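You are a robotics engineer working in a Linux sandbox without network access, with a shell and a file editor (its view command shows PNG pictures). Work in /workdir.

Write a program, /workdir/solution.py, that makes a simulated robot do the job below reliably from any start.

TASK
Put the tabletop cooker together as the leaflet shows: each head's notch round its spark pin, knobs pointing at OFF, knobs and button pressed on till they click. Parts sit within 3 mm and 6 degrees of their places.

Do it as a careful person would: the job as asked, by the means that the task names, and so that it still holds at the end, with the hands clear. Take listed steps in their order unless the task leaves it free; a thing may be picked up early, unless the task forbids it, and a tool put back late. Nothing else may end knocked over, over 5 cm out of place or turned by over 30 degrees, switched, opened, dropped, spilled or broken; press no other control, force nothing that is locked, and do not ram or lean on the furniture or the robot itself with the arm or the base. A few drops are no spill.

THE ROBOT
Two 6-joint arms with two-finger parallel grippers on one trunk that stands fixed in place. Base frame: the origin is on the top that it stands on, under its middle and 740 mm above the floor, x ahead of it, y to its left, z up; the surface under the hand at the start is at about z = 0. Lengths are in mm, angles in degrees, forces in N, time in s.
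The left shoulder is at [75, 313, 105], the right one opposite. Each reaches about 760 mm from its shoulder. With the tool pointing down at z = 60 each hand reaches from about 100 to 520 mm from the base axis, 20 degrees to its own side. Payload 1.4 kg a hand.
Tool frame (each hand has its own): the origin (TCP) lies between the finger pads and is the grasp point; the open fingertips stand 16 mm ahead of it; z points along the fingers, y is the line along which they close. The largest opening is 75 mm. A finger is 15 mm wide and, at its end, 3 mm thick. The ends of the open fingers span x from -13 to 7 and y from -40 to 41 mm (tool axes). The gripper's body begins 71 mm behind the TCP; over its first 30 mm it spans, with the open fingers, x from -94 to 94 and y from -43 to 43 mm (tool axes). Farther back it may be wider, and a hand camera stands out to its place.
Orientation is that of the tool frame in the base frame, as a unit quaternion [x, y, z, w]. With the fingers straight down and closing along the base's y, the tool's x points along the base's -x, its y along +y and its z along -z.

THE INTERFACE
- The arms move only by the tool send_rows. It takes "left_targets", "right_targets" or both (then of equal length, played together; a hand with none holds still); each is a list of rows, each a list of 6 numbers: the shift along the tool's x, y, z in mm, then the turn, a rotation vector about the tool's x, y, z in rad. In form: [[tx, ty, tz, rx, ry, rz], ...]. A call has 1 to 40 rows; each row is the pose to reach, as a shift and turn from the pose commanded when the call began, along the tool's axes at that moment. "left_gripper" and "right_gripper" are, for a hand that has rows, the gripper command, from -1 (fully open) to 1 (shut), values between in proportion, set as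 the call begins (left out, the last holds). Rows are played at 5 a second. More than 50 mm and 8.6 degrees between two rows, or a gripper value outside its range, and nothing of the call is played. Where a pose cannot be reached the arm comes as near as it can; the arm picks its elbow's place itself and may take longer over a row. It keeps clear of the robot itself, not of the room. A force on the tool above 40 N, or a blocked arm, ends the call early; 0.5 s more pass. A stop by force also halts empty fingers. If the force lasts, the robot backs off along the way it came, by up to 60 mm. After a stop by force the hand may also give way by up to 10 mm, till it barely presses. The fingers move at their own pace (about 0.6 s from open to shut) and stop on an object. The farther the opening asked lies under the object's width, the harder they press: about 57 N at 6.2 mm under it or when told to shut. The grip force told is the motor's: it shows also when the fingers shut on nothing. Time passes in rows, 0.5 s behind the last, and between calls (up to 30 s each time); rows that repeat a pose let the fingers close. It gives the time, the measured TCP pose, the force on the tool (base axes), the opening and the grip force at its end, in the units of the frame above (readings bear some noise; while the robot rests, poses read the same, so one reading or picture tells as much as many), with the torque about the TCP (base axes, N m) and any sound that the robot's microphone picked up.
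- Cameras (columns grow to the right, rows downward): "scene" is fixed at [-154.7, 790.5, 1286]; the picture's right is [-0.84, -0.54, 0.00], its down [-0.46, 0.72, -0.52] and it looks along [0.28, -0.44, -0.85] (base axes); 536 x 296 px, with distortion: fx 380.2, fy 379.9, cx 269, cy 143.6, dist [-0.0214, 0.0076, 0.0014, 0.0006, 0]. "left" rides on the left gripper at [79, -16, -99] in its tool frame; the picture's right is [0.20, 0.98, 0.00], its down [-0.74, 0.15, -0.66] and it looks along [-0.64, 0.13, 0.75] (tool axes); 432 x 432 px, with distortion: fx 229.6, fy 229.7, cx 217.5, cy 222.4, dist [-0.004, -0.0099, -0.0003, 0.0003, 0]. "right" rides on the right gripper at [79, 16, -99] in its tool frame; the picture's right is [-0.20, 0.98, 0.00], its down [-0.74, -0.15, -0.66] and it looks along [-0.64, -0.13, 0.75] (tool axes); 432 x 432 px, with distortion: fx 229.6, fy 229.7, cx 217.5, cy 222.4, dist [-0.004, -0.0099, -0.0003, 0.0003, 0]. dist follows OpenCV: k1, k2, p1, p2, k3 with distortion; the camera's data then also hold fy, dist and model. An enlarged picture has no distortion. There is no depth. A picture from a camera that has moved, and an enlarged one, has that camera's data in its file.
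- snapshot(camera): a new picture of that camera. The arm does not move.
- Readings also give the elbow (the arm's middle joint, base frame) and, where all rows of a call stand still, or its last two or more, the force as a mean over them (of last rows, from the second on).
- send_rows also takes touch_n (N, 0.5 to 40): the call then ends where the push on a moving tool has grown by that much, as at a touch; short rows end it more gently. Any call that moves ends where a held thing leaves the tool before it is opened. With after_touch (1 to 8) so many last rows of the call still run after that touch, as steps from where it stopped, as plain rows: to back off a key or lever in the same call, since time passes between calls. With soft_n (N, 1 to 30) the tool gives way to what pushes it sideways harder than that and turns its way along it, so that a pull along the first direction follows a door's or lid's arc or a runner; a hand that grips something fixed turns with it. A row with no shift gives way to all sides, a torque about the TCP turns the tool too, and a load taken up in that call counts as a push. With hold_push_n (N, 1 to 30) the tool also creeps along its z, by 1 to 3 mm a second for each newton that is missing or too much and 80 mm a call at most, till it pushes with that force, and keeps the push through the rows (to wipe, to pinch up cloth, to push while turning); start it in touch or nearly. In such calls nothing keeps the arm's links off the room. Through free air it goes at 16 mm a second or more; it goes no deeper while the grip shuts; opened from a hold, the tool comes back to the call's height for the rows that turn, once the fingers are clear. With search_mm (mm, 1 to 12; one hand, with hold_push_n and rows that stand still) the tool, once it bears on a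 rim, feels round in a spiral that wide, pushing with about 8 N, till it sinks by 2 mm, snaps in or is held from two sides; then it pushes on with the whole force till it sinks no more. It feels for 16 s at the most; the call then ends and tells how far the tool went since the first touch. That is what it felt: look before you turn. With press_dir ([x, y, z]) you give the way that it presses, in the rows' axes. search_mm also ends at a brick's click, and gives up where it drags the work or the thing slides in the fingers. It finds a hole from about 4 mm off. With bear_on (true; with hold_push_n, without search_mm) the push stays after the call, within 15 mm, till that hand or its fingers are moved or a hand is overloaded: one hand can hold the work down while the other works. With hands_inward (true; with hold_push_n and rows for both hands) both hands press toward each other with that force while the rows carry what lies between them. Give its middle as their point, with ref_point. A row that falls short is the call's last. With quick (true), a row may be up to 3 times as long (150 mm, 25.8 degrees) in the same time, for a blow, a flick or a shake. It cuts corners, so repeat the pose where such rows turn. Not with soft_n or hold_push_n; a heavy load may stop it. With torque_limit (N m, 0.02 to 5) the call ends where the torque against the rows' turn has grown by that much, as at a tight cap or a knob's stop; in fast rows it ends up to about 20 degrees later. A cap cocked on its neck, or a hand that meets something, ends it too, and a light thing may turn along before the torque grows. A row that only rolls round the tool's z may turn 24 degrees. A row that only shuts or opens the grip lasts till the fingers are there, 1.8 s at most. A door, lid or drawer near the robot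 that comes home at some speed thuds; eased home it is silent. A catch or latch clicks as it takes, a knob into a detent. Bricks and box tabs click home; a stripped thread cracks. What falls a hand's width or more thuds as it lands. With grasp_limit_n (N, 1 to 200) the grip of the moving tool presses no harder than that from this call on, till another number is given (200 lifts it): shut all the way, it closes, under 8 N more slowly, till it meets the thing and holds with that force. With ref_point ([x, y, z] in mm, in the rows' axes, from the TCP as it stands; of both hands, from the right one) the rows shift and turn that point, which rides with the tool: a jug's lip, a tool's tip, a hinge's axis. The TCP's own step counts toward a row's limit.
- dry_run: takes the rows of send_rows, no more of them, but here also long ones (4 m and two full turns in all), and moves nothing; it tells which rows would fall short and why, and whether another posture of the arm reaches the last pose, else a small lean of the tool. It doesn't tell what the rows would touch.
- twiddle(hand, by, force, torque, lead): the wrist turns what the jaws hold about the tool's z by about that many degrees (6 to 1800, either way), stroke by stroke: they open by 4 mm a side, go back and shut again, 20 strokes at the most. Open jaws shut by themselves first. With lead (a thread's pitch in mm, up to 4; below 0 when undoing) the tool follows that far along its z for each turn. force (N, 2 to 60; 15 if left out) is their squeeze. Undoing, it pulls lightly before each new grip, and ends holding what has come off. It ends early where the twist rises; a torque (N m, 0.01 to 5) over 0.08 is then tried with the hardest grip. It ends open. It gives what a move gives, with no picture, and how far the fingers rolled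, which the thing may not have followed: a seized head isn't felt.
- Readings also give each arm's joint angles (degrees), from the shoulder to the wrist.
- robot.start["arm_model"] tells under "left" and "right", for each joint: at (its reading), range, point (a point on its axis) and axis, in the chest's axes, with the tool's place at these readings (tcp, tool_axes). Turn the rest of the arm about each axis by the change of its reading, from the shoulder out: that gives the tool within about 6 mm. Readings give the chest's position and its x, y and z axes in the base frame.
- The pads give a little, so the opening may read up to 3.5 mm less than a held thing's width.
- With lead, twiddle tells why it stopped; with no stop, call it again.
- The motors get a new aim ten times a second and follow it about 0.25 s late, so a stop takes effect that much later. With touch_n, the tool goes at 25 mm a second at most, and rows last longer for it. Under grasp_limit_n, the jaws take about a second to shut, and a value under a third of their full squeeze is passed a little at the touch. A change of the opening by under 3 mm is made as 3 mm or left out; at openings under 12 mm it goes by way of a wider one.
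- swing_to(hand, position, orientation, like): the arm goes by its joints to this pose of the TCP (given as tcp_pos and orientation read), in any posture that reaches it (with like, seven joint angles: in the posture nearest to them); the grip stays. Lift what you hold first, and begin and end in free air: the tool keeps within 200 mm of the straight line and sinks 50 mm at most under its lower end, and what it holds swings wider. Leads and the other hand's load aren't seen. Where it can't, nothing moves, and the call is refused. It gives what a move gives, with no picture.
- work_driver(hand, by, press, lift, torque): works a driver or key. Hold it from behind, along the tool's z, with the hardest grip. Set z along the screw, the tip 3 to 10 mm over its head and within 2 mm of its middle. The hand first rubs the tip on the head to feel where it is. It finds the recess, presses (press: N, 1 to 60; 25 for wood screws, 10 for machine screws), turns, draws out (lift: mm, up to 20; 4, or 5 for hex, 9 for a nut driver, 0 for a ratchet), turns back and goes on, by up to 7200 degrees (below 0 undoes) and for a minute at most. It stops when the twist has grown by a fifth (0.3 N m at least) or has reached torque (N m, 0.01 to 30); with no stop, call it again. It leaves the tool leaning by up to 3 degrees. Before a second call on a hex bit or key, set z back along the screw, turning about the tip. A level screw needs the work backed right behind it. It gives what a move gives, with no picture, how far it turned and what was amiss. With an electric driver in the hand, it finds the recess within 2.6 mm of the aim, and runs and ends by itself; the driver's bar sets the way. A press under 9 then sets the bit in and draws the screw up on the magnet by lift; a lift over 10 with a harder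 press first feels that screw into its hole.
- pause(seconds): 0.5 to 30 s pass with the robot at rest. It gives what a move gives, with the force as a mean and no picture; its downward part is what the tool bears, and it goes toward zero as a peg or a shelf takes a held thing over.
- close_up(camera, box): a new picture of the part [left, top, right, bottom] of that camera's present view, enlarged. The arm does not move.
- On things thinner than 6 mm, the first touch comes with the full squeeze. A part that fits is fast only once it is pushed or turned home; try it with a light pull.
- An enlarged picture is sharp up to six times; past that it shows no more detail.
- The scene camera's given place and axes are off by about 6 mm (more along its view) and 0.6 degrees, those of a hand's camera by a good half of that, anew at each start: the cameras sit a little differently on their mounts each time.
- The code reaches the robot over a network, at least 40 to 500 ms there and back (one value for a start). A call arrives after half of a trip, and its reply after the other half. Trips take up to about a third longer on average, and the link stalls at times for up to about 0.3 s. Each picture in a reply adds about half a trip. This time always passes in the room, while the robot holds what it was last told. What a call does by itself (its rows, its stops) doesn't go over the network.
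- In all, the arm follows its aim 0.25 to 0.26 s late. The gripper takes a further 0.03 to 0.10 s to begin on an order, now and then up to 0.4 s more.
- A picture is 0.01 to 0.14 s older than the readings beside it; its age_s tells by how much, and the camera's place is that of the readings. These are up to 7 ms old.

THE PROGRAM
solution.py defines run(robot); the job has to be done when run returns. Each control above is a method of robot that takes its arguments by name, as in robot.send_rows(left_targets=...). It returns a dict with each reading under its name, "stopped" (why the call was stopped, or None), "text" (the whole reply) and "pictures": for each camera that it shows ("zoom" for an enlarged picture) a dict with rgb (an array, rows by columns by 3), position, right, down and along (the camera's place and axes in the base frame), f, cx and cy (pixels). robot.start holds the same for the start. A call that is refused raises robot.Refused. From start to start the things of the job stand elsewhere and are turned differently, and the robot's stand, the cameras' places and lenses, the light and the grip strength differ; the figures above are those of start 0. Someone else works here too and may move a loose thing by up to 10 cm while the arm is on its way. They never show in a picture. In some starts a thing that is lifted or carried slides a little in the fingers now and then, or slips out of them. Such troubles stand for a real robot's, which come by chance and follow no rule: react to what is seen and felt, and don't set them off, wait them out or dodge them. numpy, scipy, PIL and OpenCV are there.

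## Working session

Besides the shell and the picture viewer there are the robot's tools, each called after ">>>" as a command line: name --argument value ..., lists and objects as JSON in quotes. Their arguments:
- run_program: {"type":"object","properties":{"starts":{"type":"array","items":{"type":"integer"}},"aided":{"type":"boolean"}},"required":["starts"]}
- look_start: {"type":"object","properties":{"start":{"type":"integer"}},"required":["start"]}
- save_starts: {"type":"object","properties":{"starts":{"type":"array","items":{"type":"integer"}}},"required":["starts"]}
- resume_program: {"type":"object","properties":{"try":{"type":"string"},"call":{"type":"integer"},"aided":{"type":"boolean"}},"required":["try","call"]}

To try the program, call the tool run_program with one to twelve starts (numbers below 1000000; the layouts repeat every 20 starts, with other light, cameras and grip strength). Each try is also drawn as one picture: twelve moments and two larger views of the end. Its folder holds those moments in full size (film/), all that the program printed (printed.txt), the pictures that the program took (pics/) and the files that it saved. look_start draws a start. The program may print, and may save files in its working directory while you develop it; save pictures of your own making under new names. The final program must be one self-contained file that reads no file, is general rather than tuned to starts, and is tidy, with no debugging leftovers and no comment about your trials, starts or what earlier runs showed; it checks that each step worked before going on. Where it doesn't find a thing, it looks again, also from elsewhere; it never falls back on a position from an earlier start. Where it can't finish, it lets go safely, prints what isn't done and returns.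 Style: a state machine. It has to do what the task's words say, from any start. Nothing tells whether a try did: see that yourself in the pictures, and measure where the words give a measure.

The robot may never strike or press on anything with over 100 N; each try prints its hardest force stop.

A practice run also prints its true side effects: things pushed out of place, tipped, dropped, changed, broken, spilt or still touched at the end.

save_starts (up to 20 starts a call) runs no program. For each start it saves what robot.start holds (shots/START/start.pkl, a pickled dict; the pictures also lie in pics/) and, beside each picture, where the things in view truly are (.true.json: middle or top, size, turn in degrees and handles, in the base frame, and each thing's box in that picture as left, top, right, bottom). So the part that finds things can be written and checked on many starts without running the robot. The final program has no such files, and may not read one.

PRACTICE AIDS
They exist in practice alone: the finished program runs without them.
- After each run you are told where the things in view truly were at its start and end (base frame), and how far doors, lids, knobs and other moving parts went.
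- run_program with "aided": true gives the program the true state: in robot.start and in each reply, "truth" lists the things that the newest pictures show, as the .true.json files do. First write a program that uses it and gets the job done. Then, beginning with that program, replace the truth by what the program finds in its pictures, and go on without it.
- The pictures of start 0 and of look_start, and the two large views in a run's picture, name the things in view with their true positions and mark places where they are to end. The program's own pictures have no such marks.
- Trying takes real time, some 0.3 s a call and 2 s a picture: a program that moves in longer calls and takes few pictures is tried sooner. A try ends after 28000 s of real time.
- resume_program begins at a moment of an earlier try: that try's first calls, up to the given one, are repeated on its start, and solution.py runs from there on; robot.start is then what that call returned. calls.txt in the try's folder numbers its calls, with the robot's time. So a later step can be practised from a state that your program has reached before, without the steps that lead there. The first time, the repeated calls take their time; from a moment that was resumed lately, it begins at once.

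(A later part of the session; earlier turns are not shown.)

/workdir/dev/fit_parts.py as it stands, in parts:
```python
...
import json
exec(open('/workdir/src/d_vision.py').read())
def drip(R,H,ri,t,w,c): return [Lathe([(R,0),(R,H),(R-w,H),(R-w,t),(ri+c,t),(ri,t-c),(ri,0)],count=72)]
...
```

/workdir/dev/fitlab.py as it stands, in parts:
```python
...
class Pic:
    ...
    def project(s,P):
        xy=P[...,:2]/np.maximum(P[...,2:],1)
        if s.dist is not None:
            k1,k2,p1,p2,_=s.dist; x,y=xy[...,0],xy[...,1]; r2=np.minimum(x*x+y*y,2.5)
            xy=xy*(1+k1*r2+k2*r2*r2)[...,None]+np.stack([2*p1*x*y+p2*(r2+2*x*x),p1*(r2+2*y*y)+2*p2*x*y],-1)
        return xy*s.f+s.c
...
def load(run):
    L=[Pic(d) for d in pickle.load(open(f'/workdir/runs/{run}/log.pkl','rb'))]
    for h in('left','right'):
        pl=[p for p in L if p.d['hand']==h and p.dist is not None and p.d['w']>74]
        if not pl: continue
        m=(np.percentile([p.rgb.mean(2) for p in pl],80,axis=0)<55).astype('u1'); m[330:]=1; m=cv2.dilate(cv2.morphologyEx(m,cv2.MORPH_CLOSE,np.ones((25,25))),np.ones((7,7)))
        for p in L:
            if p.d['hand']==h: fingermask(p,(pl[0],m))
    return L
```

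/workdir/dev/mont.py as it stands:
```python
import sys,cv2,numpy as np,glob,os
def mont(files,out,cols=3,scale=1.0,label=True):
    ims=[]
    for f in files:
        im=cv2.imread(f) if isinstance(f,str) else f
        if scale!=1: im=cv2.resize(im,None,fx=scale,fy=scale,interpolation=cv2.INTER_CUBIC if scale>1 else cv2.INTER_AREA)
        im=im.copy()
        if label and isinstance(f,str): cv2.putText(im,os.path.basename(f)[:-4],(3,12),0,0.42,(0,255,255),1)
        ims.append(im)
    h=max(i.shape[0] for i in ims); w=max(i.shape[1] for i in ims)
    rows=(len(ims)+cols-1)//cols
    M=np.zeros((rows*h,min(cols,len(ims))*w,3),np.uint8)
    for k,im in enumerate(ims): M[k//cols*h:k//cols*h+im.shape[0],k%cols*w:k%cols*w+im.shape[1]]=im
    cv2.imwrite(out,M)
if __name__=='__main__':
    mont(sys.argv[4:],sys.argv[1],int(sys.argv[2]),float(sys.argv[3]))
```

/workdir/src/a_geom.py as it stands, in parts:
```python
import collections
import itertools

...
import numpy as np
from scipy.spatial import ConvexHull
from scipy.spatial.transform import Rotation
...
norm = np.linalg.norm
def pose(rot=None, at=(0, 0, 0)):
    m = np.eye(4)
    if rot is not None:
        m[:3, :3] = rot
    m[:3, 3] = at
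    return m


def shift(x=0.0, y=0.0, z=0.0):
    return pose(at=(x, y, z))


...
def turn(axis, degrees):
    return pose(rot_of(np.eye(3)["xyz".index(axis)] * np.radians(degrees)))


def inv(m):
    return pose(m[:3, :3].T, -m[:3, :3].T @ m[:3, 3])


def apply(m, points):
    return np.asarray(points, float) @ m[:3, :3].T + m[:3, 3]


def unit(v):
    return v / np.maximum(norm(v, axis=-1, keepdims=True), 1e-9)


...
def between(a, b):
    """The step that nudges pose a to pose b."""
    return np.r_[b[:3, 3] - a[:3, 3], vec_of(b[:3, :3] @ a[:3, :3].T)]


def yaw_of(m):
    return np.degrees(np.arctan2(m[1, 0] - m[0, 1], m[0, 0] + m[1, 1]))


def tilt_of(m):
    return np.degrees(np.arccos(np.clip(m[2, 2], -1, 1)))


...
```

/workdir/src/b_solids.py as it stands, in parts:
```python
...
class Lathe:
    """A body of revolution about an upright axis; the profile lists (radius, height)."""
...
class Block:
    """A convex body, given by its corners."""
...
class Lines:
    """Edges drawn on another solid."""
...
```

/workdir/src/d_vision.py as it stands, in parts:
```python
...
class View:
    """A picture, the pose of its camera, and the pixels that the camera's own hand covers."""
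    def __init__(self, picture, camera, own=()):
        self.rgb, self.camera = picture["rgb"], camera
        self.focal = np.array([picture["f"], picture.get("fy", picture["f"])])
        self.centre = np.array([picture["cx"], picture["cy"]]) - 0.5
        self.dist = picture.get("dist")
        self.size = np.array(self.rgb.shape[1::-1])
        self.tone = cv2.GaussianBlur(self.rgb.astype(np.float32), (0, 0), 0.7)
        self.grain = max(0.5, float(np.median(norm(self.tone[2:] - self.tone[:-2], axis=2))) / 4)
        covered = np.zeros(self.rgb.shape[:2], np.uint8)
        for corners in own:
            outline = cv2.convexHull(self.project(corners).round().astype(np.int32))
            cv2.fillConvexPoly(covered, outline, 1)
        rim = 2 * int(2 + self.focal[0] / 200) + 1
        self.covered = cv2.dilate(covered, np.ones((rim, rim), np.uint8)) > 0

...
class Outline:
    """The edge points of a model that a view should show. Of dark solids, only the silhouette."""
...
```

View /workdir/dev/m.png

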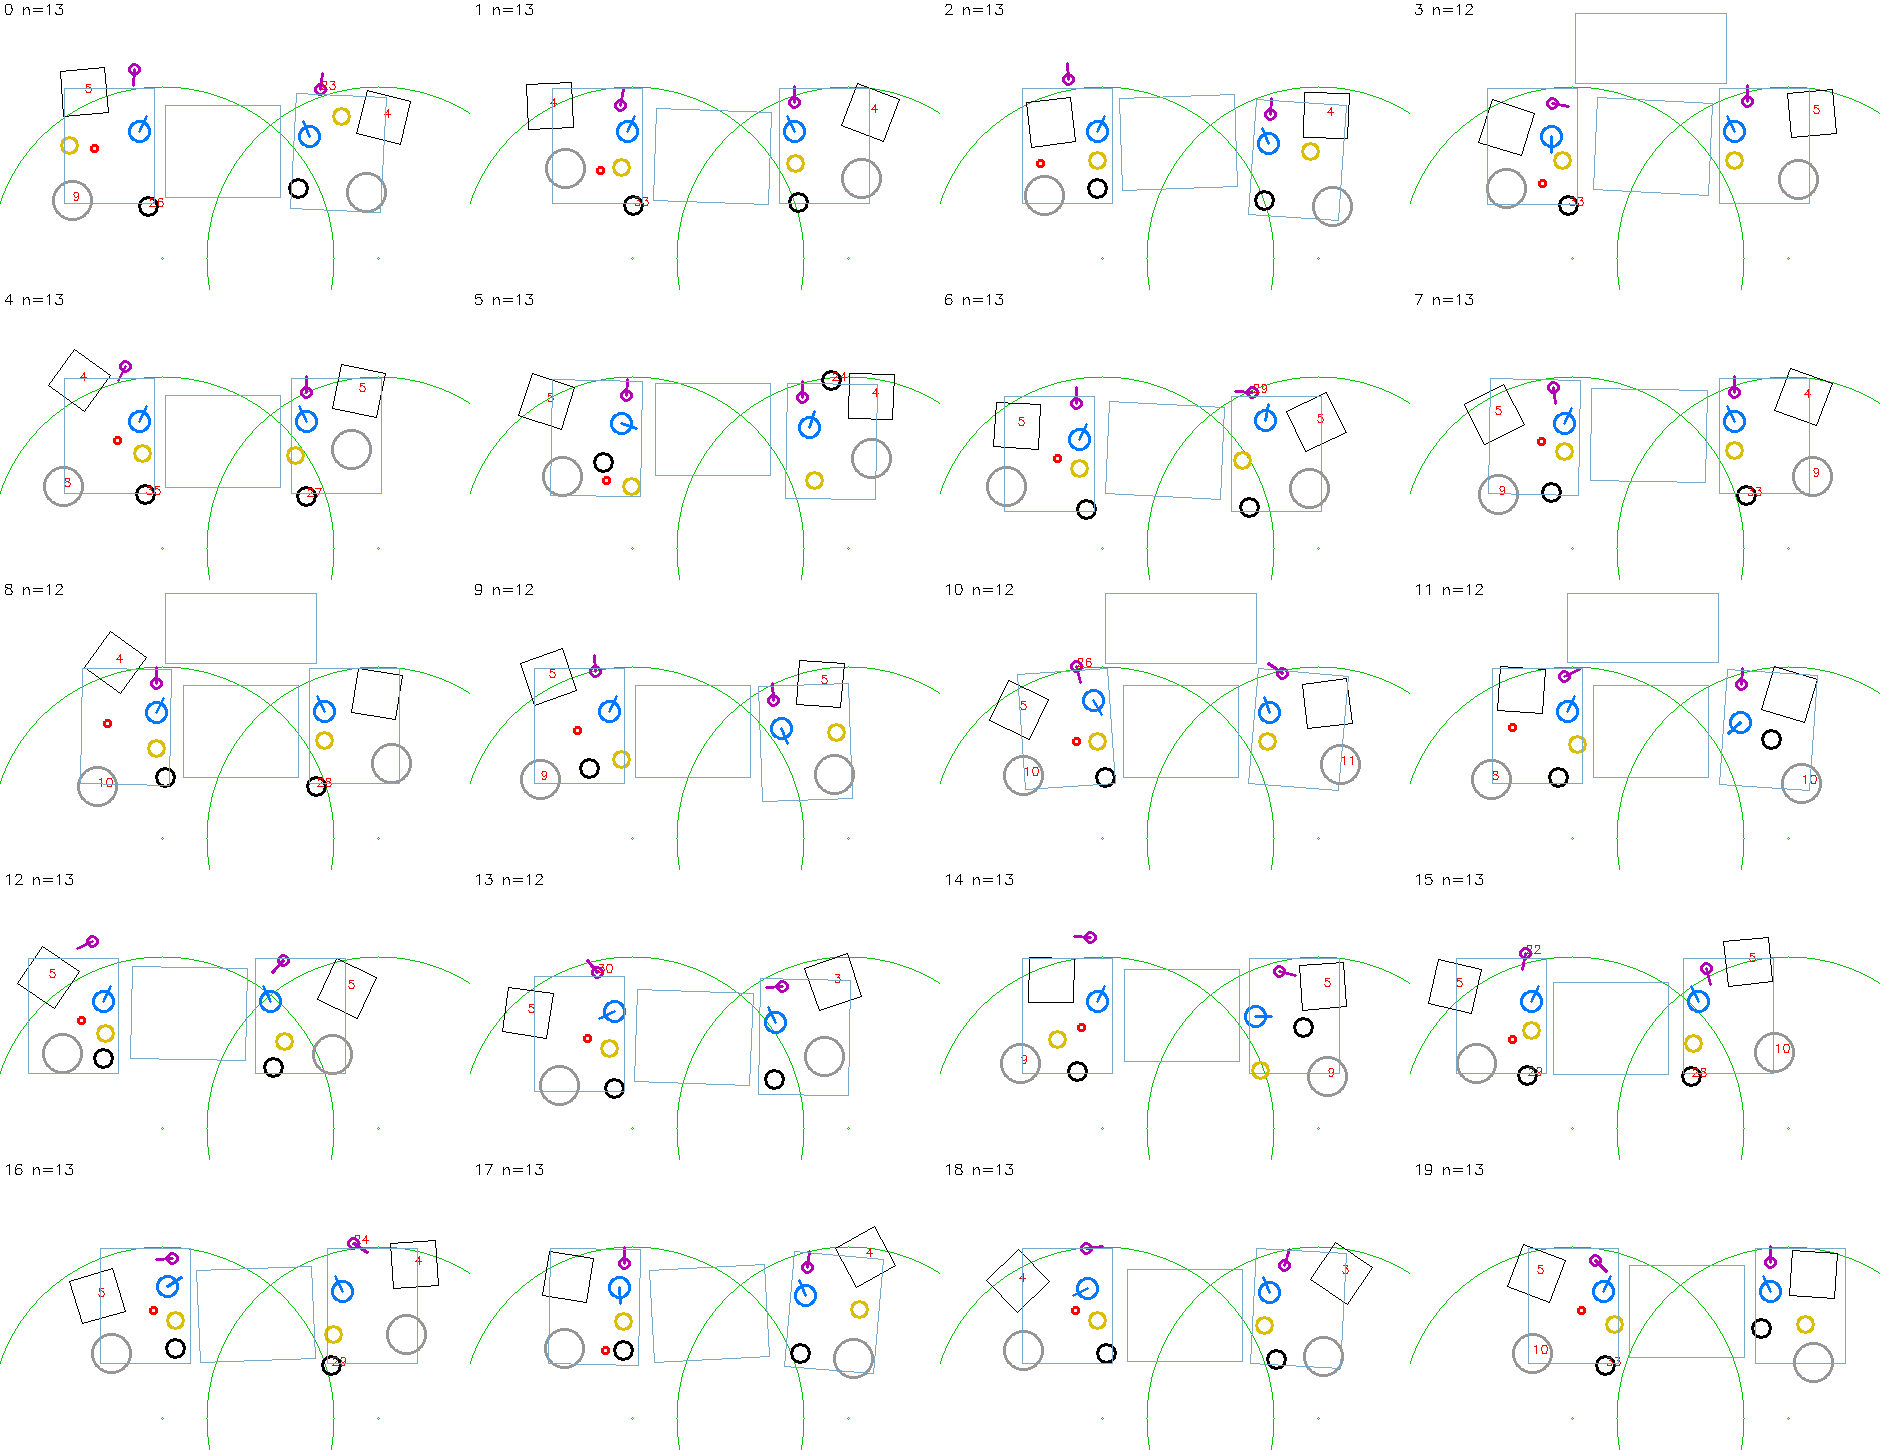

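```bash
cd /workdir/dev; python3 - <<'E'
from fitlab import *
ims=[]
for s in(3,8,11,19):
    d=pickle.load(open(f'/workdir/shots/{s}/start.pkl','rb')); p=Pic(d['pictures']['scene']); print(s,p.C[:3,3],d['left_tcp_pos'],d['right_tcp_pos'],d['chest position'])
    im=cv2.resize((255*(p.rgb[...,::-1]/255.)**.7).astype('u1'),None,fx=1.7,fy=1.7,interpolation=cv2.INTER_CUBIC)
    for x in range(0,701,100):
        for y in range(-600,801,100):
            u,v=(p.project(apply(inv(p.C),[x,y,0]))*1.7).astype(int); cv2.circle(im,(int(u),int(v)),3 if y==0 else 1,(0,255,0) if y!=-500 else (0,0,255),-1)
    ims.append(im)
mont(ims,'m.png',2)
for s in range(20):
    d=pickle.load(open(f'/workdir/shots/{s}/start.pkl','rb')); print(d['left_tcp_pos'],d['right_tcp_pos'],d['chest position'],end='|')
E
```

```text
3 [ -595.9 -1118.9  1189.8] [398.4, 296.6, 117.5] [396.8, -296.7, 122.2] [-0.0, 0.0, 105.0]
8 [-193.9 -505.3  803.3] [397.4, 296.7, 117.5] [395.9, -297.0, 122.8] [0.1, -0.2, 105.1]
11 [-347.1 -895.3 1532.4] [397.1, 296.6, 106.7] [396.3, -296.9, 121.9] [-0.1, 0.1, 105.0]
19 [-384.4 -710.8 1129.5] [391.8, 296.1, 117.3] [396.5, -296.9, 122.0] [0.1, 0.2, 105.1]
[236.3, 499.7, 116.6] [396.9, -296.8, 122.3] [-0.2, 0.0, 105.0]|[396.6, 296.6, 117.6] [396.8, -296.4, 121.8] [0.1, -0.1, 104.9]|[396.3, 296.6, 116.3] [396.8, -296.5, 121.6] [-0.1, -0.1, 105.0]|[398.4, 296.6, 117.5] [396.8, -296.7, 122.2] [-0.0, 0.0, 105.0]|[396.3, 297.0, 117.0] [396.0, -296.7, 121.6] [0.0, -0.1, 105.2]|[397.6, 296.6, 104.6] [396.2, -296.5, 122.3] [-0.0, -0.0, 105.1]|[254.6, 482.1, 116.7] [398.1, -296.5, 122.2] [-0.1, -0.1, 104.9]|[396.6, 297.1, 116.5] [396.6, -296.6, 121.6] [-0.1, -0.0, 104.9]|[397.4, 296.7, 117.5] [395.9, -297.0, 122.8] [0.1, -0.2, 105.1]|[253.4, 482.1, 110.6] [397.0, -296.4, 122.0] [-0.0,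 -0.1, 104.9]|[395.2, 296.3, 116.8] [396.4, -296.4, 121.7] [0.0, -0.0, 105.1]|[397.1, 296.6, 106.7] [396.3, -296.9, 121.9] [-0.1, 0.1, 105.0]|[201.5, 521.2, 118.8] [396.8, -296.5, 121.7] [-0.2, -0.2, 105.1]|[247.1, 488.1, 116.4] [396.3, -296.7, 122.2] [-0.1, 0.2, 105.1]|[396.0, 296.8, 116.7] [396.1, -296.5, 121.9] [-0.0, 0.0, 105.0]|[224.7, 507.0, 127.6] [398.2, -296.8, 121.5] [0.2, 0.1, 104.9]|[396.2, 296.2, 118.9] [393.3, -296.9, 124.6] [-0.2, -0.0, 105.0]|[398.5, 296.7, 113.8] [398.9, -297.4, 121.8] [-0.0, -0.1, 104.9]|[396.6, 296.7, 118.3] [392.8, -296.5, 124.3] [0.2, 0.1, 105.0]|[391.8, 296.1, 117.3] [396.5, -296.9, 122.0] [0.1, 0.2, 105.1]|
```

View /workdir/dev/m.png

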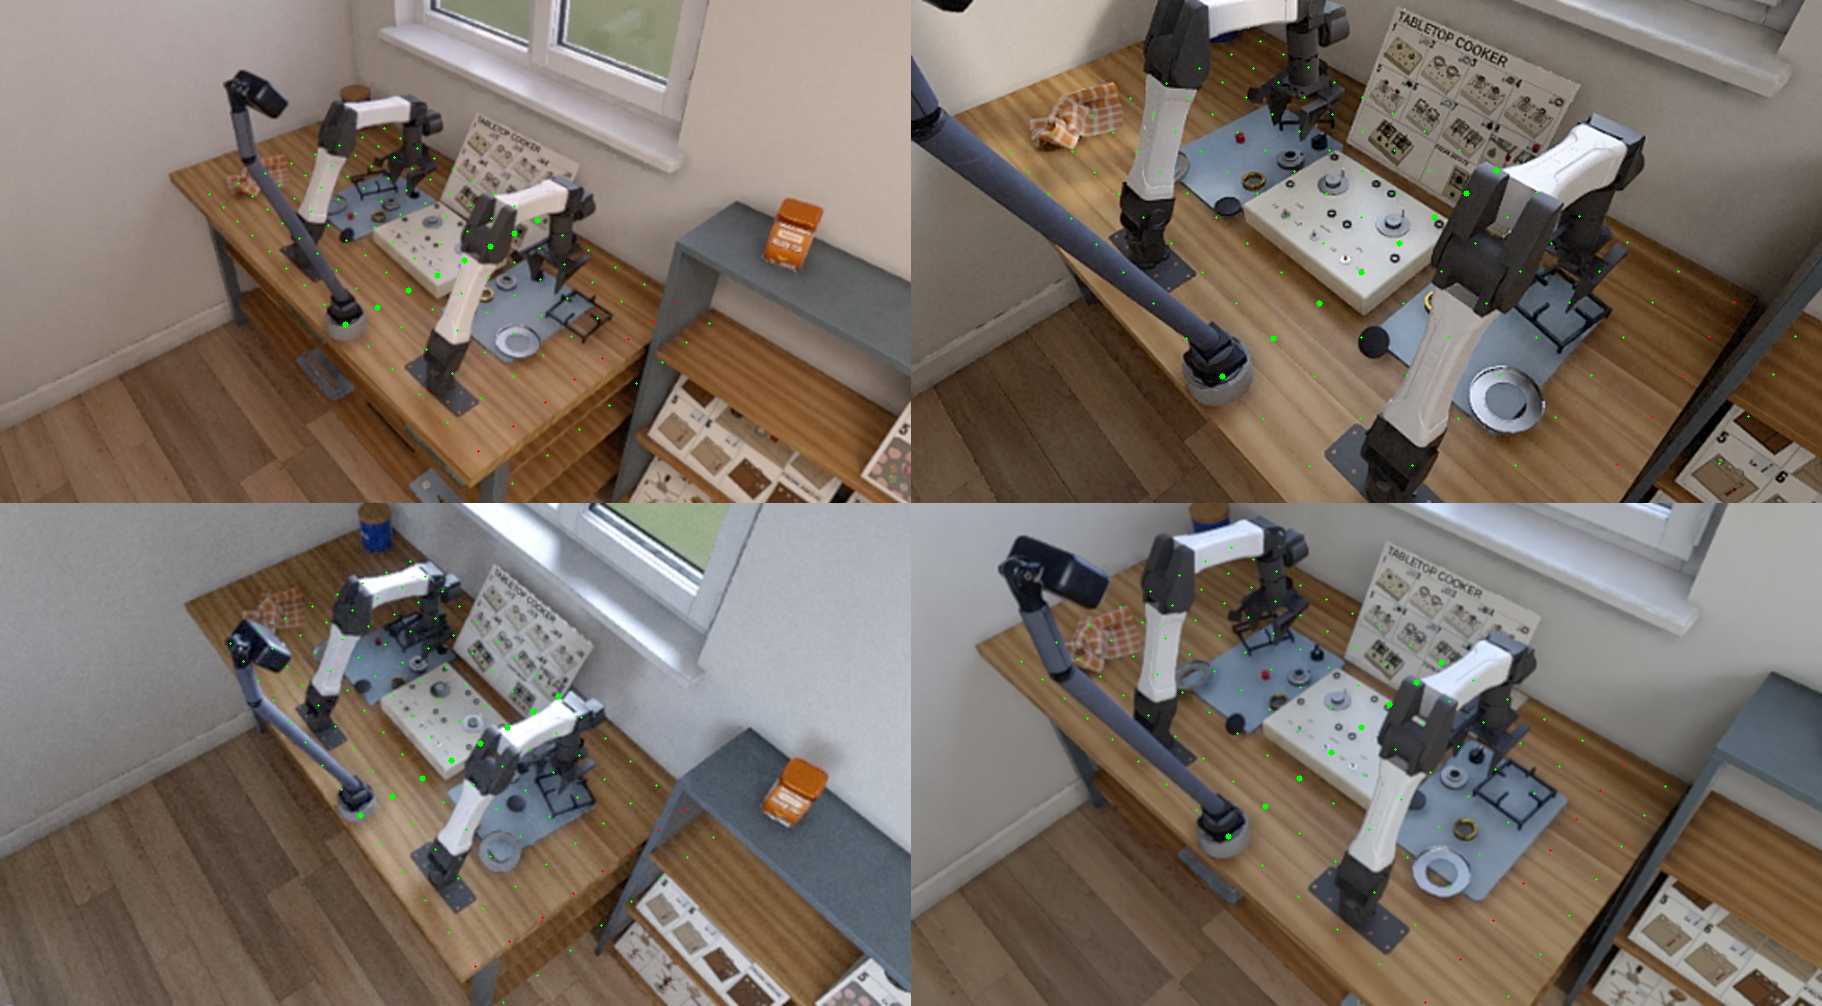

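```bash
cd /workdir; cat > src/c_models.py <<'E'
# ---------------------------------------------------------------- the cooker, its parts and the hand
# The cooker's origin is the middle of its top; x points to its back, the side of the spark pins and
# of OFF. A part's origin is the middle of its underside; x points along its notch or pointer.

TOP, BOARD, OPEN = 56.0, 10.0, 75.0
BURNERS, SHAFTS, STEMS = [(40, 78), (40, -78)], [(-78, 78), (-78, -78)], [(-78, 0)]
SOCKETS = [(x + dx, y + dy) for x, y in BURNERS for dx in (-58, 58) for dy in (-58, 58)]

FITTINGS = (
    [Lathe([(8.4, 0), (8.4, 4.5), (8.05, 4.85), (5.05, 4.85), (4.7, 4.5), (4.7, 0)], at, 24, dark=True)
     for at in SOCKETS]
    + [Lathe([(30.9, 0), (30.9, 1.9), (29.9, 2.9), (14.3, 2.9), (14.3, 14.7), (13.3, 15.7), (0, 15.7)], at)
       for at in BURNERS]
    + [Lathe([(2, 2.9), (2, 23.6), (1, 24.6), (0, 24.6)], (x + 26.7, y), 8) for x, y in BURNERS]
    + [Lathe([(9, 0), (9, 0.8), (3, 0.8), (3, 11.8), (2, 12.8), (0, 12.8)], at, 24) for at in SHAFTS + STEMS])
CASING = [box((-120, 120), (-160, 160), (-TOP, 0))]
LEAFLET = [Block([(x, y, z) for y in (-215, 215) for x, z in ((160, -TOP), (260, 210), (450, 210), (450, -TOP))])]

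DRIP_RING = [Lathe([(53, 0), (53, 11), (51.5, 11), (51.5, 2.5), (33, 2.5), (32, 1.5), (32, 0)], count=72)]
HEAD = [Lathe([(28, 0), (28, 13), (27, 14), (16.4, 14), (16.4, 19), (15.4, 20), (11.45, 20), (11.45, 0)],
              plain=(7,), notch=(20, 5.55)),
        Lines([[(26.4, 5.55, 14), (21.3, 5.55, 14)], [(21.3, 5.55, 14), (21.3, -5.55, 14)],
               [(21.3, -5.55, 14), (26.4, -5.55, 14)]], 1.0)]
FLAME_RING = [Lathe([(22.5, 0.5), (22.5, 13.5), (22, 14), (17.75, 14), (16.95, 13.2), (16.95, 0.8)])]
LID = [Lathe([(0, 0), (16, 0), (16, 6.7), (24.1, 6.7), (26, 8.6), (26, 10.1), (24.1, 12), (0, 12)],
             count=72, dark=True)]
SUPPORT = [solid for yaw in (0, 90, 180, 270) for solid in (
    box((54.3, 61.7), (-61.7, 61.7), (16.5, 24), yaw, 0.8, dark=True),
    box((54.3, 61.7), (-2.85, 2.85), (16.5, 46), yaw, 0.8, dark=True),
    box((30.2, 61.7), (-2.85, 2.85), (36.4, 46), yaw, 0.8, dark=True),
    Lathe([(0, 0), (1.9, 0), (3.8, 1.9), (3.8, 17.5), (0, 17.5)], apply(turn("z", yaw), [58, 58, 0])[:2], 12, True))]
KNOB = [Lathe([(0, 0), (17, 0), (17.65, 0.65), (17.65, 12.25), (17, 12.9), (0, 12.9)], dark=True),
        box((-17.85, 17.85), (-5.8, 5.8), (11.9, 27), bevel=1.6, dark=True, pitch=1.5),
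        Lines([[(16.8, 1.3, 27), (3.8, 1.3, 27)], [(3.8, 1.3, 27), (3.8, -1.3, 27)],
               [(3.8, -1.3, 27), (16.8, -1.3, 27)]], 1.0)]
BUTTON = [Lathe([(10, 0), (10, 16.8), (8.8, 18), (8, 18), (0, 18)], count=36)]

FINGER = [[(5.12, 0.12, 16), (5.12, 2.92, 16), (-5.61, 0.15, 16.11), (-5.61, 1.5, 16.11)],
          [(5.38, 0.61, -11.28), (5.38, 7.65, -11.28), (-18.05, 0.1, 1.75), (-18.05, 5, 1.75)],
          [(6.13, 3.74, -55), (6.13, 25.47, -55), (-67.12, 3.14, -55), (-67.12, 29.34, -55)]]
SLIDE_RAIL = np.array(list(itertools.product((-94, 12), (-62, 62), (-100, -67))), float)
PALM = np.array([(x, y, z) for z, front, side in ((-71, 94, 43), (-101, 122, 50))
                 for x in np.linspace(-94, front, 11) for y in np.linspace(-side, side, 5)])


@functools.lru_cache(maxsize=None)
def fingers(width, pitch=4.0):
    sections = np.array(FINGER) + [0, width / 2, 0]
    return [Block(np.vstack(pair) * [1, side, 1], pitch, dark=True)
            for side in (1, -1) for pair in zip(sections, sections[1:])]


def skin(solids):
    """Points spread over the edges of the solids."""
    points = np.vstack([solid.points for solid in solids])
    return points[np.unique((points / 3).round(), axis=0, return_index=True)[1]]


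E
sed -i 's/^import itertools/import functools\nimport itertools/; s/^from scipy.spatial import ConvexHull/from scipy.optimize import least_squares\nfrom scipy.spatial import ConvexHull/' src/a_geom.py
cat > src/f_arm.py <<'E'
# ---------------------------------------------------------------- the arms


class Setback(Exception):
    """A step did not work out."""


class Arm:
    """Kinematics. The joints, in degrees, are yaw, shoulder, elbow, wrist, sway and roll."""

    def __init__(self, model, chest):
        used = [0, 1, 3, 4, 5, 6]
        points, axes = np.array(model["point"])[used], unit(np.array(model["axis"])[used])
        crossing = points[4] + axes[4] * ((points[5] - points[4]) @ axes[4])
        links = np.diff([*points[1:4], crossing], axis=0)
        self.base = np.r_[points[0, :2], points[1, 2]] + chest
        self.offset, self.lengths = norm(points[1, :2] - points[0, :2]), norm(links, axis=1)
        self.tip = np.array(model["tool_axes"]) @ (model["tcp"] - crossing)
        crank = np.degrees(np.arccos(unit(links[0]) @ unit(links[1]))) - model["at"][3]
        self.limits = np.array(model["range"])[used] + np.array([0, 0, crank, -crank, -90, 0])[:, None]
        self.limits[0], self.limits[2, 0] = (-110, 110), 12

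    def tool_at(self, joints):
        m = pose(at=self.base) @ turn("z", joints[0]) @ shift(x=self.offset)
        for angle, length in zip(joints[1:4], self.lengths):
            m = m @ turn("y", angle) @ shift(z=length)
        return m @ turn("x", joints[4]) @ turn("z", joints[5]) @ pose(at=self.tip)

    def joints_for(self, tools):
        rot = tools[..., :3, :3]
        x, y, z = np.moveaxis(tools[..., :3, 3] - rot @ self.tip - self.base, -1, 0)
        yaw = np.arctan2(y, x)
        cos, sin = np.cos(yaw)[..., None], np.sin(yaw)[..., None]
        ahead, aside = cos * rot[..., 0, :] + sin * rot[..., 1, :], cos * rot[..., 1, :] - sin * rot[..., 0, :]
        dip = np.arctan2(ahead[..., 2], rot[..., 2, 2]) % (2 * np.pi)
        upper, fore, last = self.lengths
        out, up = np.hypot(x, y) - self.offset - last * np.sin(dip), z - last * np.cos(dip)
        elbow = np.arccos(np.clip((out ** 2 + up ** 2 - upper ** 2 - fore ** 2) / (2 * upper * fore), -1, 1))
        shoulder = np.arctan2(out, up) - np.arctan2(fore * np.sin(elbow), upper + fore * np.cos(elbow))
        sway, roll = -np.arcsin(np.clip(aside[..., 2], -1, 1)), np.arctan2(aside[..., 0], aside[..., 1])
        return np.degrees(np.stack([yaw, shoulder, elbow, dip - shoulder - elbow, sway, roll], -1))

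    def slack(self, joints):
        """How many degrees the joints keep from their limits."""
        return np.minimum(joints - self.limits[:, 0], self.limits[:, 1] - joints).min(-1)

    def bearing(self, point):
        return np.degrees(np.arctan2(point[1] - self.base[1], point[0] - self.base[0]))


def pointing(yaw, lean):
    """The tool pointing down with its camera looking toward yaw, the fingers leaning that way."""
    return turn("z", yaw) @ turn("y", 180 - lean)


class Hand:
    """An arm with its gripper and camera. bias and mount correct what the motors read."""

    def __init__(self, robot, side):
        self.robot, self.side = robot, side
        self.arm = Arm(robot.start["arm_model"][side], robot.start["chest position"])
        self.outward = np.sign(self.arm.base[1])
        self.bias = np.zeros(6)
        self.read(robot.start)
        self.lens = robot.start["pictures"][side]
        self.told_mount = self.mount = inv(self.tool) @ camera_of(self.lens)

    @property
    def tool(self):
        return self.arm.tool_at(self.joints + self.bias)

    def joints_for(self, tools):
        return self.arm.joints_for(np.asarray(tools)) - self.bias

    def slack(self, tools):
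        return self.arm.slack(self.joints_for(tools)) - 2.0

    def read(self, reply):
        rot = Rotation.from_quat(reply[f"{self.side}_orientation"]).as_matrix()
        self.joints = self.arm.joints_for(pose(rot, reply[f"{self.side}_tcp_pos"]))
        self.width = reply[f"{self.side}_gripper_width"]
        return reply

    def play(self, tools, pace=35.0, width=None, **options):
        """Move through the tool poses, by at most pace mm a row. Returns the last reply."""
        track = [self.joints]
        for goal in self.joints_for(tools):
            step = between(self.arm.tool_at(track[-1]), self.arm.tool_at(goal))
            count = 1 + int(max(norm(step[:3]) / pace, np.degrees(norm(step[3:])) / 7.0))
            track.extend(np.linspace(track[-1], goal, count + 1)[1:])
        for first in range(1, len(track), 40):
            origin = inv(self.arm.tool_at(track[first - 1]))
            rows = [between(np.eye(4), origin @ self.arm.tool_at(joints)).tolist() for joints in track[first:first + 40]]
            options[f"{self.side}_targets"] = rows
            if width is not None:
                options[f"{self.side}_gripper"] = float(np.clip(1 - 2 * width / OPEN, -1, 1))
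            reply = self.read(self.robot.send_rows(**options))
            if reply["stopped"]:
                break
        return reply

    def move(self, tools, pace=35.0, **options):
        """Move through free air."""
        stopped = self.play(tools, pace, **options)["stopped"]
        if stopped:
            raise Setback(f"the {self.side} arm stopped: {stopped}")

    def grip(self, width, force=200):
        return self.play([self.tool], width=width, grasp_limit_n=force)

    def look(self, point=None, radius=0.0):
        """A new picture: the whole view, or enlarged to the radius round a point."""
        if point is None:
            picture = self.robot.snapshot(camera=self.side)["pictures"][self.side]
        else:
            whole = View(self.lens, self.tool @ self.mount)
            ball = whole.project(point + radius * unit(np.array(list(itertools.product((-1, 0, 1), repeat=3)))))
            low, high = np.clip([ball.min(0), ball.max(0)], 0, whole.size)
            half = int(max((high - low).max(), whole.size[0] / 6) / 2)
            u, v = np.clip((low + high) / 2, half, whole.size - half).astype(int).tolist()
            reply = self.robot.close_up(camera=self.side, box=[u - half, v - half, u + half, v + half])
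            picture = reply["pictures"]["zoom"]
        self.joints = self.arm.joints_for(camera_of(picture) @ inv(self.told_mount))
        return self.view_of(picture)

    def view_of(self, picture):
        """The picture as the present calibration places it."""
        tool = self.arm.tool_at(self.arm.joints_for(camera_of(picture) @ inv(self.told_mount)) + self.bias)
        own = [finger.corners for finger in fingers(round(self.width))] + [SLIDE_RAIL]
        return View(picture, tool @ self.mount, [apply(tool, corners) for corners in own])


def camera_of(picture):
    axes = np.c_[picture["right"], picture["down"], picture["along"]]
    return pose(Rotation.from_matrix(axes).as_matrix(), picture["position"])


E
python3 - <<'E'
import re
s=open('/workdir/src/d_vision.py').read()
s=s.replace('self.rgb, self.camera = picture["rgb"], camera','self.picture, self.rgb, self.camera = picture, picture["rgb"], camera')
open('/workdir/src/d_vision.py','w').write(s)
E
cat > dev/rec.py <<'E'


import pickle, time, traceback
np.set_printoptions(precision=1, suppress=True, linewidth=200)
LOG = []
class Rec:
    def __init__(s, r):
        s.r = r; s.start = r.start; s.Refused = r.Refused; s.f = open('log.pkl', 'wb'); s.n = 0; s.t = 0
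        pickle.dump(('start', {}, r.start), s.f); globals()['REC'] = s
    def __getattr__(s, name):
        def call(**k):
            r = getattr(s.r, name)(**k); s.n += 1; s.t = r.get('time_s', s.t); s.last = r
            pickle.dump((name, k, r), s.f); s.f.flush()
            return r
        return call
_dbg = None
def dbg(*a):
    global _dbg
    if _dbg is None: _dbg = open('dbg.txt', 'w')
    print(f'[{REC.n} {REC.t:.0f}s]', *[round(float(x), 2) if isinstance(x, (float, np.floating)) else x for x in a], file=_dbg, flush=True)
def note(tag, **k): pickle.dump(('note', tag, k), REC.f)
def pp(m): return f'({m[0,3]:.1f} {m[1,3]:.1f} {m[2,3]:.1f} y{yaw_of(m):.1f} t{tilt_of(m):.1f})'
def ps(s): return np.r_[s[:3], np.degrees(s[3:])]
_run = run
def run(robot):
    t = time.process_time()
    try: _run(Rec(robot))
    finally: dbg('cpu', time.process_time() - t); REC.f.close()
E
cat > dev/t1.py <<'E'
def run(robot):
    H=[Hand(robot,s) for s in('left','right')]
    def at(h,az,r,z,lean,roll=0):
        az*=h.outward; return shift(*h.arm.base[:2])@turn('z',az)@shift(r,0,z)@turn('y',-lean)@pointing(roll,0)
    for h in H:
        dbg(h.arm.base,h.arm.lengths,h.arm.tip,h.arm.limits.ravel(),h.joints)
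    h=H[0]
    for lean in(-10,0,15,30):
      for roll in (0,60):
        for z in(25,80,150):
            o=[]
            for r in(80,100,120,140,160,180,200):
                G=at(h,20,r,z,lean,roll)
                if h.slack(G)<0: o.append('L'); continue
                rep=robot.dry_run(left_targets=[between(np.eye(4),inv(h.tool)@g).tolist() for g in(at(h,20,260,min(z,110),lean,roll),G)])
                o.append(rep['text'][:60])
                if r==80 and z==25: dbg(rep['text'])
            dbg(lean,roll,z,[x[:14] for x in o])
    for h in H:
        for a in((45,240,220,15),(10,240,220,15),(-25,240,220,15),(-55,240,220,15),(-50,190,160,0),(0,190,160,0),(50,190,160,0)):
            G=at(h,*a); dbg(a,h.slack(G))
            h.play([G]); dbg(ps(between(h.tool,G))); h.look()
E
cat > dev/mk.sh <<'E'
#!/bin/bash
# mk.sh [extra]  : development build;  mk.sh final : the clean program
cd /workdir
if [ "$1" = final ]; then cat src/*.py | grep -v '#DBG' > solution.py; else cat src/*.py $1 dev/rec.py > solution.py; fi
python3 -m py_compile solution.py && rm -rf __pycache__
E
chmod +x dev/mk.sh; dev/mk.sh dev/t1.py; python3 - <<'E'
import pickle
exec(open('/workdir/solution.py').read())
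class R: start=pickle.load(open('/workdir/shots/0/start.pkl','rb'))
for s in('left','right'):
    h=Hand(R,s); print(h.joints,R.start[s+'_joint angles'],h.tool[:3,3],R.start[s+'_tcp_pos'],h.arm.limits.ravel(),h.arm.tip,h.arm.lengths)
print(len(skin(fingers(30))))
E
```

```text
[41.9  5.4 87.2 87.2 -0.6 41.6] [-41.9, 5.3, 0.0, 101.1, 73.4, 90.6, -41.7] [236.3 499.7 116.6] [236.3, 499.7, 116.6] [-110.   110.   -88.   118.    12.   161.2  -74.2  101.8  -88.    88.  -118.   118. ] [ 44.    0.  166.2] [264.  252.3  74. ]
[ 0.3 25.9 59.8 95.7 -0.2  0.6] [0.4, 25.9, 0.0, 73.6, 82.0, 89.8, 0.6] [ 396.9 -296.8  122.3] [396.9, -296.8, 122.3] [-110.   110.   -88.   118.    12.   161.2  -74.2  101.8  -88.    88.  -118.   118. ] [ 44.    0.1 166.3] [264.  252.2  73.9]
398
```

>>> run_program --starts '[8]' --aided true

```text
start 8: the program ran to its end; ended at 44 s after 175 calls; force stops 0; side effects: none; picture: runs/006_start8/film.png
truly, at the start (base frame, mm): tabletop cooker middle [358.0, 80.0, 41.0], turned -90.0 degrees; drip ring middle [205.0, 480.0, 14.0], turned -145.0 degrees; burner head middle [409.0, 316.0, 20.0], turned -116.0 degrees; flame ring middle [310.0, 315.0, 17.0], turned 118.0 degrees; burner lid middle [228.0, 291.0, 16.0], turned -101.0 degrees; pan support middle [549.0, 430.0, 28.0], turned -126.0 degrees; drip ring middle [267.0, -337.0, 16.0], turned -97.0 degrees; burner head middle [413.0, -152.0, 20.0], turned -65.0 degrees; flame ring middle [333.0, -152.0, 17.0], turned -90.0 degrees; burner lid middle [205.0, -128.0, 13.0], turned 61.0 degrees; pan support middle [462.0, -298.0, 33.0], turned -9.0 degrees; cooker knob middle [489.0, 315.0, 24.0], turned -91.0 degrees; spark button middle [379.0, 451.0, 19.0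], turned 50.0 degrees; drying board middle [373.0, -235.0, 5.0], turned -90.0 degrees; drying board middle [370.0, 400.0, 5.0], turned -91.0 degrees; cooker leaflet middle [643.0, 80.0, 133.0], turned -90.0 degrees
truly, at the end (base frame, mm): tabletop cooker middle [358.0, 80.0, 41.0], turned -90.0 degrees; drip ring middle [205.0, 480.0, 14.0], turned -145.0 degrees; burner head middle [409.0, 316.0, 20.0], turned -116.0 degrees; flame ring middle [310.0, 315.0, 17.0], turned 118.0 degrees; burner lid middle [228.0, 291.0, 16.0], turned -101.0 degrees; pan support middle [549.0, 430.0, 28.0], turned -126.0 degrees; drip ring middle [267.0, -337.0, 16.0], turned -97.0 degrees; pan support middle [462.0, -298.0, 33.0], turned -9.0 degrees; cooker knob middle [489.0, 315.0, 24.0], turned -91.0 degrees; cooker knob middle [544.0, -185.0, 20.0], turned -160.0 degrees; spark button middle [379.0, 451.0, 19.0], turned 50.0 degrees; drying board middle [370.0, 400.0, 5.0], turned -91.0 degrees; drying board middle [373.0, -235.0, 5.0], turned -90.0 degrees; napkin middle [154.0, 789.0, 17.0], its own corners [[125.0, 763.0, 1.0], [70.0, 824.0, 10.0], [194.0, 932.0, 1.0], [226.0, 692.0, 4.0]], 32% lying open
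```

```bash
cd /workdir; cat runs/006*/dbg.txt; cat > dev/lab.py <<'E'
import pickle,sys,glob,time,os
sys.path.insert(0,'/workdir/dev')
from mont import mont
from lay import truth
exec(compile(''.join(open(f).read() for f in sorted(glob.glob('/workdir/src/*.py'))),'/workdir/solution.py','exec'))
np.set_printoptions(precision=2,suppress=True,linewidth=200)
def dbg(*a): print(*[round(float(x), 2) if isinstance(x, (float, np.floating)) else x for x in a])
def note(*a,**k): pass
def pp(m): return f'({m[0,3]:.1f} {m[1,3]:.1f} {m[2,3]:.1f} y{yaw_of(m):.1f} t{tilt_of(m):.1f})'
def ps(s): return np.r_[s[:3], np.degrees(s[3:])]
def rundir(run): return sorted(glob.glob(f'/workdir/runs/{run}' if '_' in str(run) else f'/workdir/runs/*_start{run}'))[-1]
def log(run):
    L=[]
    with open(rundir(run)+'/log.pkl','rb') as f:
        while 1:
            try: L.append(pickle.load(f))
            except (EOFError,pickle.UnpicklingError): return L
def calls(run): return [l for l in log(run) if l[0]!='note']
def pics(run): return [(i,k['camera'],list(r['pictures'].values())[0]) for i,(n,k,r) in enumerate(calls(run)) if n in('snapshot','close_up')]
def img(rgb,txt='',sc=1,gam=.75):
    im=cv2.resize((255*(rgb[...,::-1]/255.)**gam).astype('u1'),None,fx=sc,fy=sc,interpolation=cv2.INTER_CUBIC if sc>=1 else cv2.INTER_AREA); cv2.putText(im,str(txt),(3,14),0,.5,(0,255,255)); return im
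def draw(view,solids,where,txt='',sc=1,others=(),im=None,gam=.75):
    if im is None: im=img(view.rgb,txt,sc,gam)
    o=Outline(view,solids,where,others)
    for (u,v),d in zip((o.uv+.5)*sc-.5,o.dark): cv2.circle(im,(int(u*16),int(v*16)),12,(0,255,0) if d else (0,0,255),-1,cv2.LINE_AA,4)
    return im
def out(ims,cols=4,sc=1): mont(ims,'/workdir/dev/m.png',cols,sc)
E
cd dev; python3 -c "
from lab import *
out([img(p['rgb'],i) for i,c,p in pics(8)],4)"
```

```text
[0 0s] [ 60.1 299.8 105.1] [264.1 252.3  74. ] [ 44.   -0.1 166.3] [-110.   110.   -88.   118.    12.   161.3  -74.3  101.7  -88.    88.  -118.   118. ] [-0.4 25.2 61.9 93.7  0.2 -0.4]
[0 0s] [  60.1 -300.2  105.1] [264.  252.2  74. ] [ 44.   -0.  166.2] [-110.   110.   -88.   118.    12.   161.2  -74.2  101.8  -88.    88.  -118.   118. ] [ 0.4 25.8 59.9 95.9 -0.2  0.4]
[1 0s] left hand would fall short: row 2 (row 2: the arm would meet the robot's body; short by 62.0 mm and 0.0 degrees; no clear posture reaches the last pose from here; it does with the tool turned by [12.0, 27.0, -4.0] degrees about the base axes)
[7 0s] -10 0 25 ['left hand woul', 'left hand woul', 'left hand woul', 'every row is i', 'every row is i', 'every row is i', 'every row is i']
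[14 0s] -10 0 80 ['left hand woul', 'left hand woul', 'every row is i', 'every row is i', 'every row is i', 'every row is i', 'every row is i']
[14 0s] -10 0 150 ['L', 'L', 'L', 'L', 'L', 'L', 'L']
[15 0s] left hand would fall short: row 2 (row 2: the arm would meet the robot's body; short by 26.0 mm and 0.0 degrees; no clear posture reaches the last pose from here)
[21 0s] -10 60 25 ['left hand woul', 'left hand woul', 'every row is i', 'every row is i', 'every row is i', 'every row is i', 'every row is i']
[28 0s] -10 60 80 ['left hand woul', 'left hand woul', 'every row is i', 'every row is i', 'every row is i', 'every row is i', 'every row is i']
[28 0s] -10 60 150 ['L', 'L', 'L', 'L', 'L', 'L', 'L']
[29 0s] left hand would fall short: row 2 (row 2: the arm would meet the robot's body; short by 82.0 mm and 0.0 degrees; no clear posture reaches the last pose from here)
[35 0s] 0 0 25 ['left hand woul', 'left hand woul', 'left hand woul', 'left hand woul', 'every row is i', 'every row is i', 'every row is i']
[42 0s] 0 0 80 ['left hand woul', 'left hand woul', 'left hand woul', 'every row is i', 'every row is i', 'every row is i', 'every row is i']
[47 0s] 0 0 150 ['L', 'L', 'every row is i', 'every row is i', 'every row is i', 'every row is i', 'every row is i']
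[48 0s] left hand would fall short: row 2 (row 2: the arm would meet the robot's body; short by 38.0 mm and 0.0 degrees; no clear posture reaches the last pose from here)
[54 0s] 0 60 25 ['left hand woul', 'left hand woul', 'every row is i', 'every row is i', 'every row is i', 'every row is i', 'every row is i']
[61 0s] 0 60 80 ['left hand woul', 'left hand woul', 'every row is i', 'every row is i', 'every row is i', 'every row is i', 'every row is i']
[65 0s] 0 60 150 ['L', 'L', 'L', 'every row is i', 'every row is i', 'every row is i', 'every row is i']
[66 0s] left hand would fall short: row 2 (row 2: the arm would meet the robot's body; short by 114.0 mm and 0.0 degrees; no clear posture reaches the last pose from here)
[72 0s] 15 0 25 ['left hand woul', 'left hand woul', 'left hand woul', 'left hand woul', 'left hand woul', 'left hand woul', 'every row is i']
[79 0s] 15 0 80 ['left hand woul', 'left hand woul', 'left hand woul', 'left hand woul', 'left hand woul', 'every row is i', 'every row is i']
[86 0s] 15 0 150 ['every row is i', 'every row is i', 'every row is i', 'every row is i', 'every row is i', 'every row is i', 'every row is i']
[87 0s] left hand would fall short: row 2 (row 2: the arm would meet the robot's body; short by 51.0 mm and 0.0 degrees; no clear posture reaches the last pose from here)
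[93 0s] 15 60 25 ['left hand woul', 'left hand woul', 'left hand woul', 'every row is i', 'every row is i', 'every row is i', 'every row is i']
[100 0s] 15 60 80 ['left hand woul', 'left hand woul', 'left hand woul', 'every row is i', 'every row is i', 'every row is i', 'every row is i']
[106 0s] 15 60 150 ['L', 'every row is i', 'every row is i', 'every row is i', 'every row is i', 'every row is i', 'every row is i']
[107 0s] left hand would fall short: row 2 (row 2: the arm would meet the robot's body; short by 126.0 mm and 0.0 degrees; no clear posture reaches the last pose from here)
[113 0s] 30 0 25 ['left hand woul', 'left hand woul', 'left hand woul', 'left hand woul', 'left hand woul', 'left hand woul', 'left hand woul']
[120 0s] 30 0 80 ['left hand woul', 'left hand woul', 'left hand woul', 'left hand woul', 'left hand woul', 'left hand woul', 'left hand woul']
[127 0s] 30 0 150 ['every row is i', 'every row is i', 'every row is i', 'every row is i', 'every row is i', 'every row is i', 'every row is i']
[128 0s] left hand would fall short: row 2 (row 2: the arm would meet the robot's body; short by 55.0 mm and 0.0 degrees; no clear posture reaches the last pose from here)
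[134 0s] 30 60 25 ['left hand woul', 'left hand woul', 'left hand woul', 'every row is i', 'every row is i', 'every row is i', 'every row is i']
[141 0s] 30 60 80 ['left hand woul', 'left hand woul', 'left hand woul', 'left hand woul', 'every row is i', 'every row is i', 'every row is i']
[147 0s] 30 60 150 ['L', 'every row is i', 'every row is i', 'every row is i', 'every row is i', 'every row is i', 'every row is i']
[147 0s] (45, 240, 220, 15) 2.3
[148 18s] [-0.5 -1.1 -0.8 -0.1 -0.3  0.4]
[149 18s] (10, 240, 220, 15) 2.3
[150 20s] [-1.1 -0.3  0.8  0.1  0.5 -0.7]
[151 20s] (-25, 240, 220, 15) 2.3
[152 22s] [ 0.2 -0.7  1.1 -0.3 -0.1 -0.2]
[153 22s] (-55, 240, 220, 15) 2.3
[154 23s] [ 1.1  1.9 -1.5  0.2  0.  -0.1]
[155 23s] (-50, 190, 160, 0) 2.11
[156 25s] [-0.3  2.4 -1.7  0.   0.1  0.3]
[157 25s] (0, 190, 160, 0) 2.11
[158 27s] [-1.9 -2.2  0.  -0.2  0.1  0.5]
[159 27s] (50, 190, 160, 0) 2.11
[160 30s] [ 0.8  0.1  0.8  0.3 -0.  -0.1]
[161 30s] (45, 240, 220, 15) 2.29
[162 32s] [-0.8  0.3 -0.3  0.2 -0.   0.2]
[163 32s] (10, 240, 220, 15) 2.29
[164 34s] [ 1.5 -1.2  0.8 -0.3 -0.1 -0.2]
[165 34s] (-25, 240, 220, 15) 2.29
[166 36s] [ 0.2  1.7  0.7 -0.1 -0.1  0.3]
[167 36s] (-55, 240, 220, 15) 2.29
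[168 38s] [-1.6  0.3 -1.2  0.3 -0.1  0.3]
[169 38s] (-50, 190, 160, 0) 2.1
[170 39s] [-0.4 -3.6 -1.3  0.1  0.3 -0.3]
[171 39s] (0, 190, 160, 0) 2.1
[172 42s] [ 0.5 -1.   2.6 -0.  -0.  -0. ]
[173 42s] (50, 190, 160, 0) 2.1
[174 44s] [-0.2  0.9 -0.8 -0.  -0.1  0.2]
[175 44s] cpu 0.75
```

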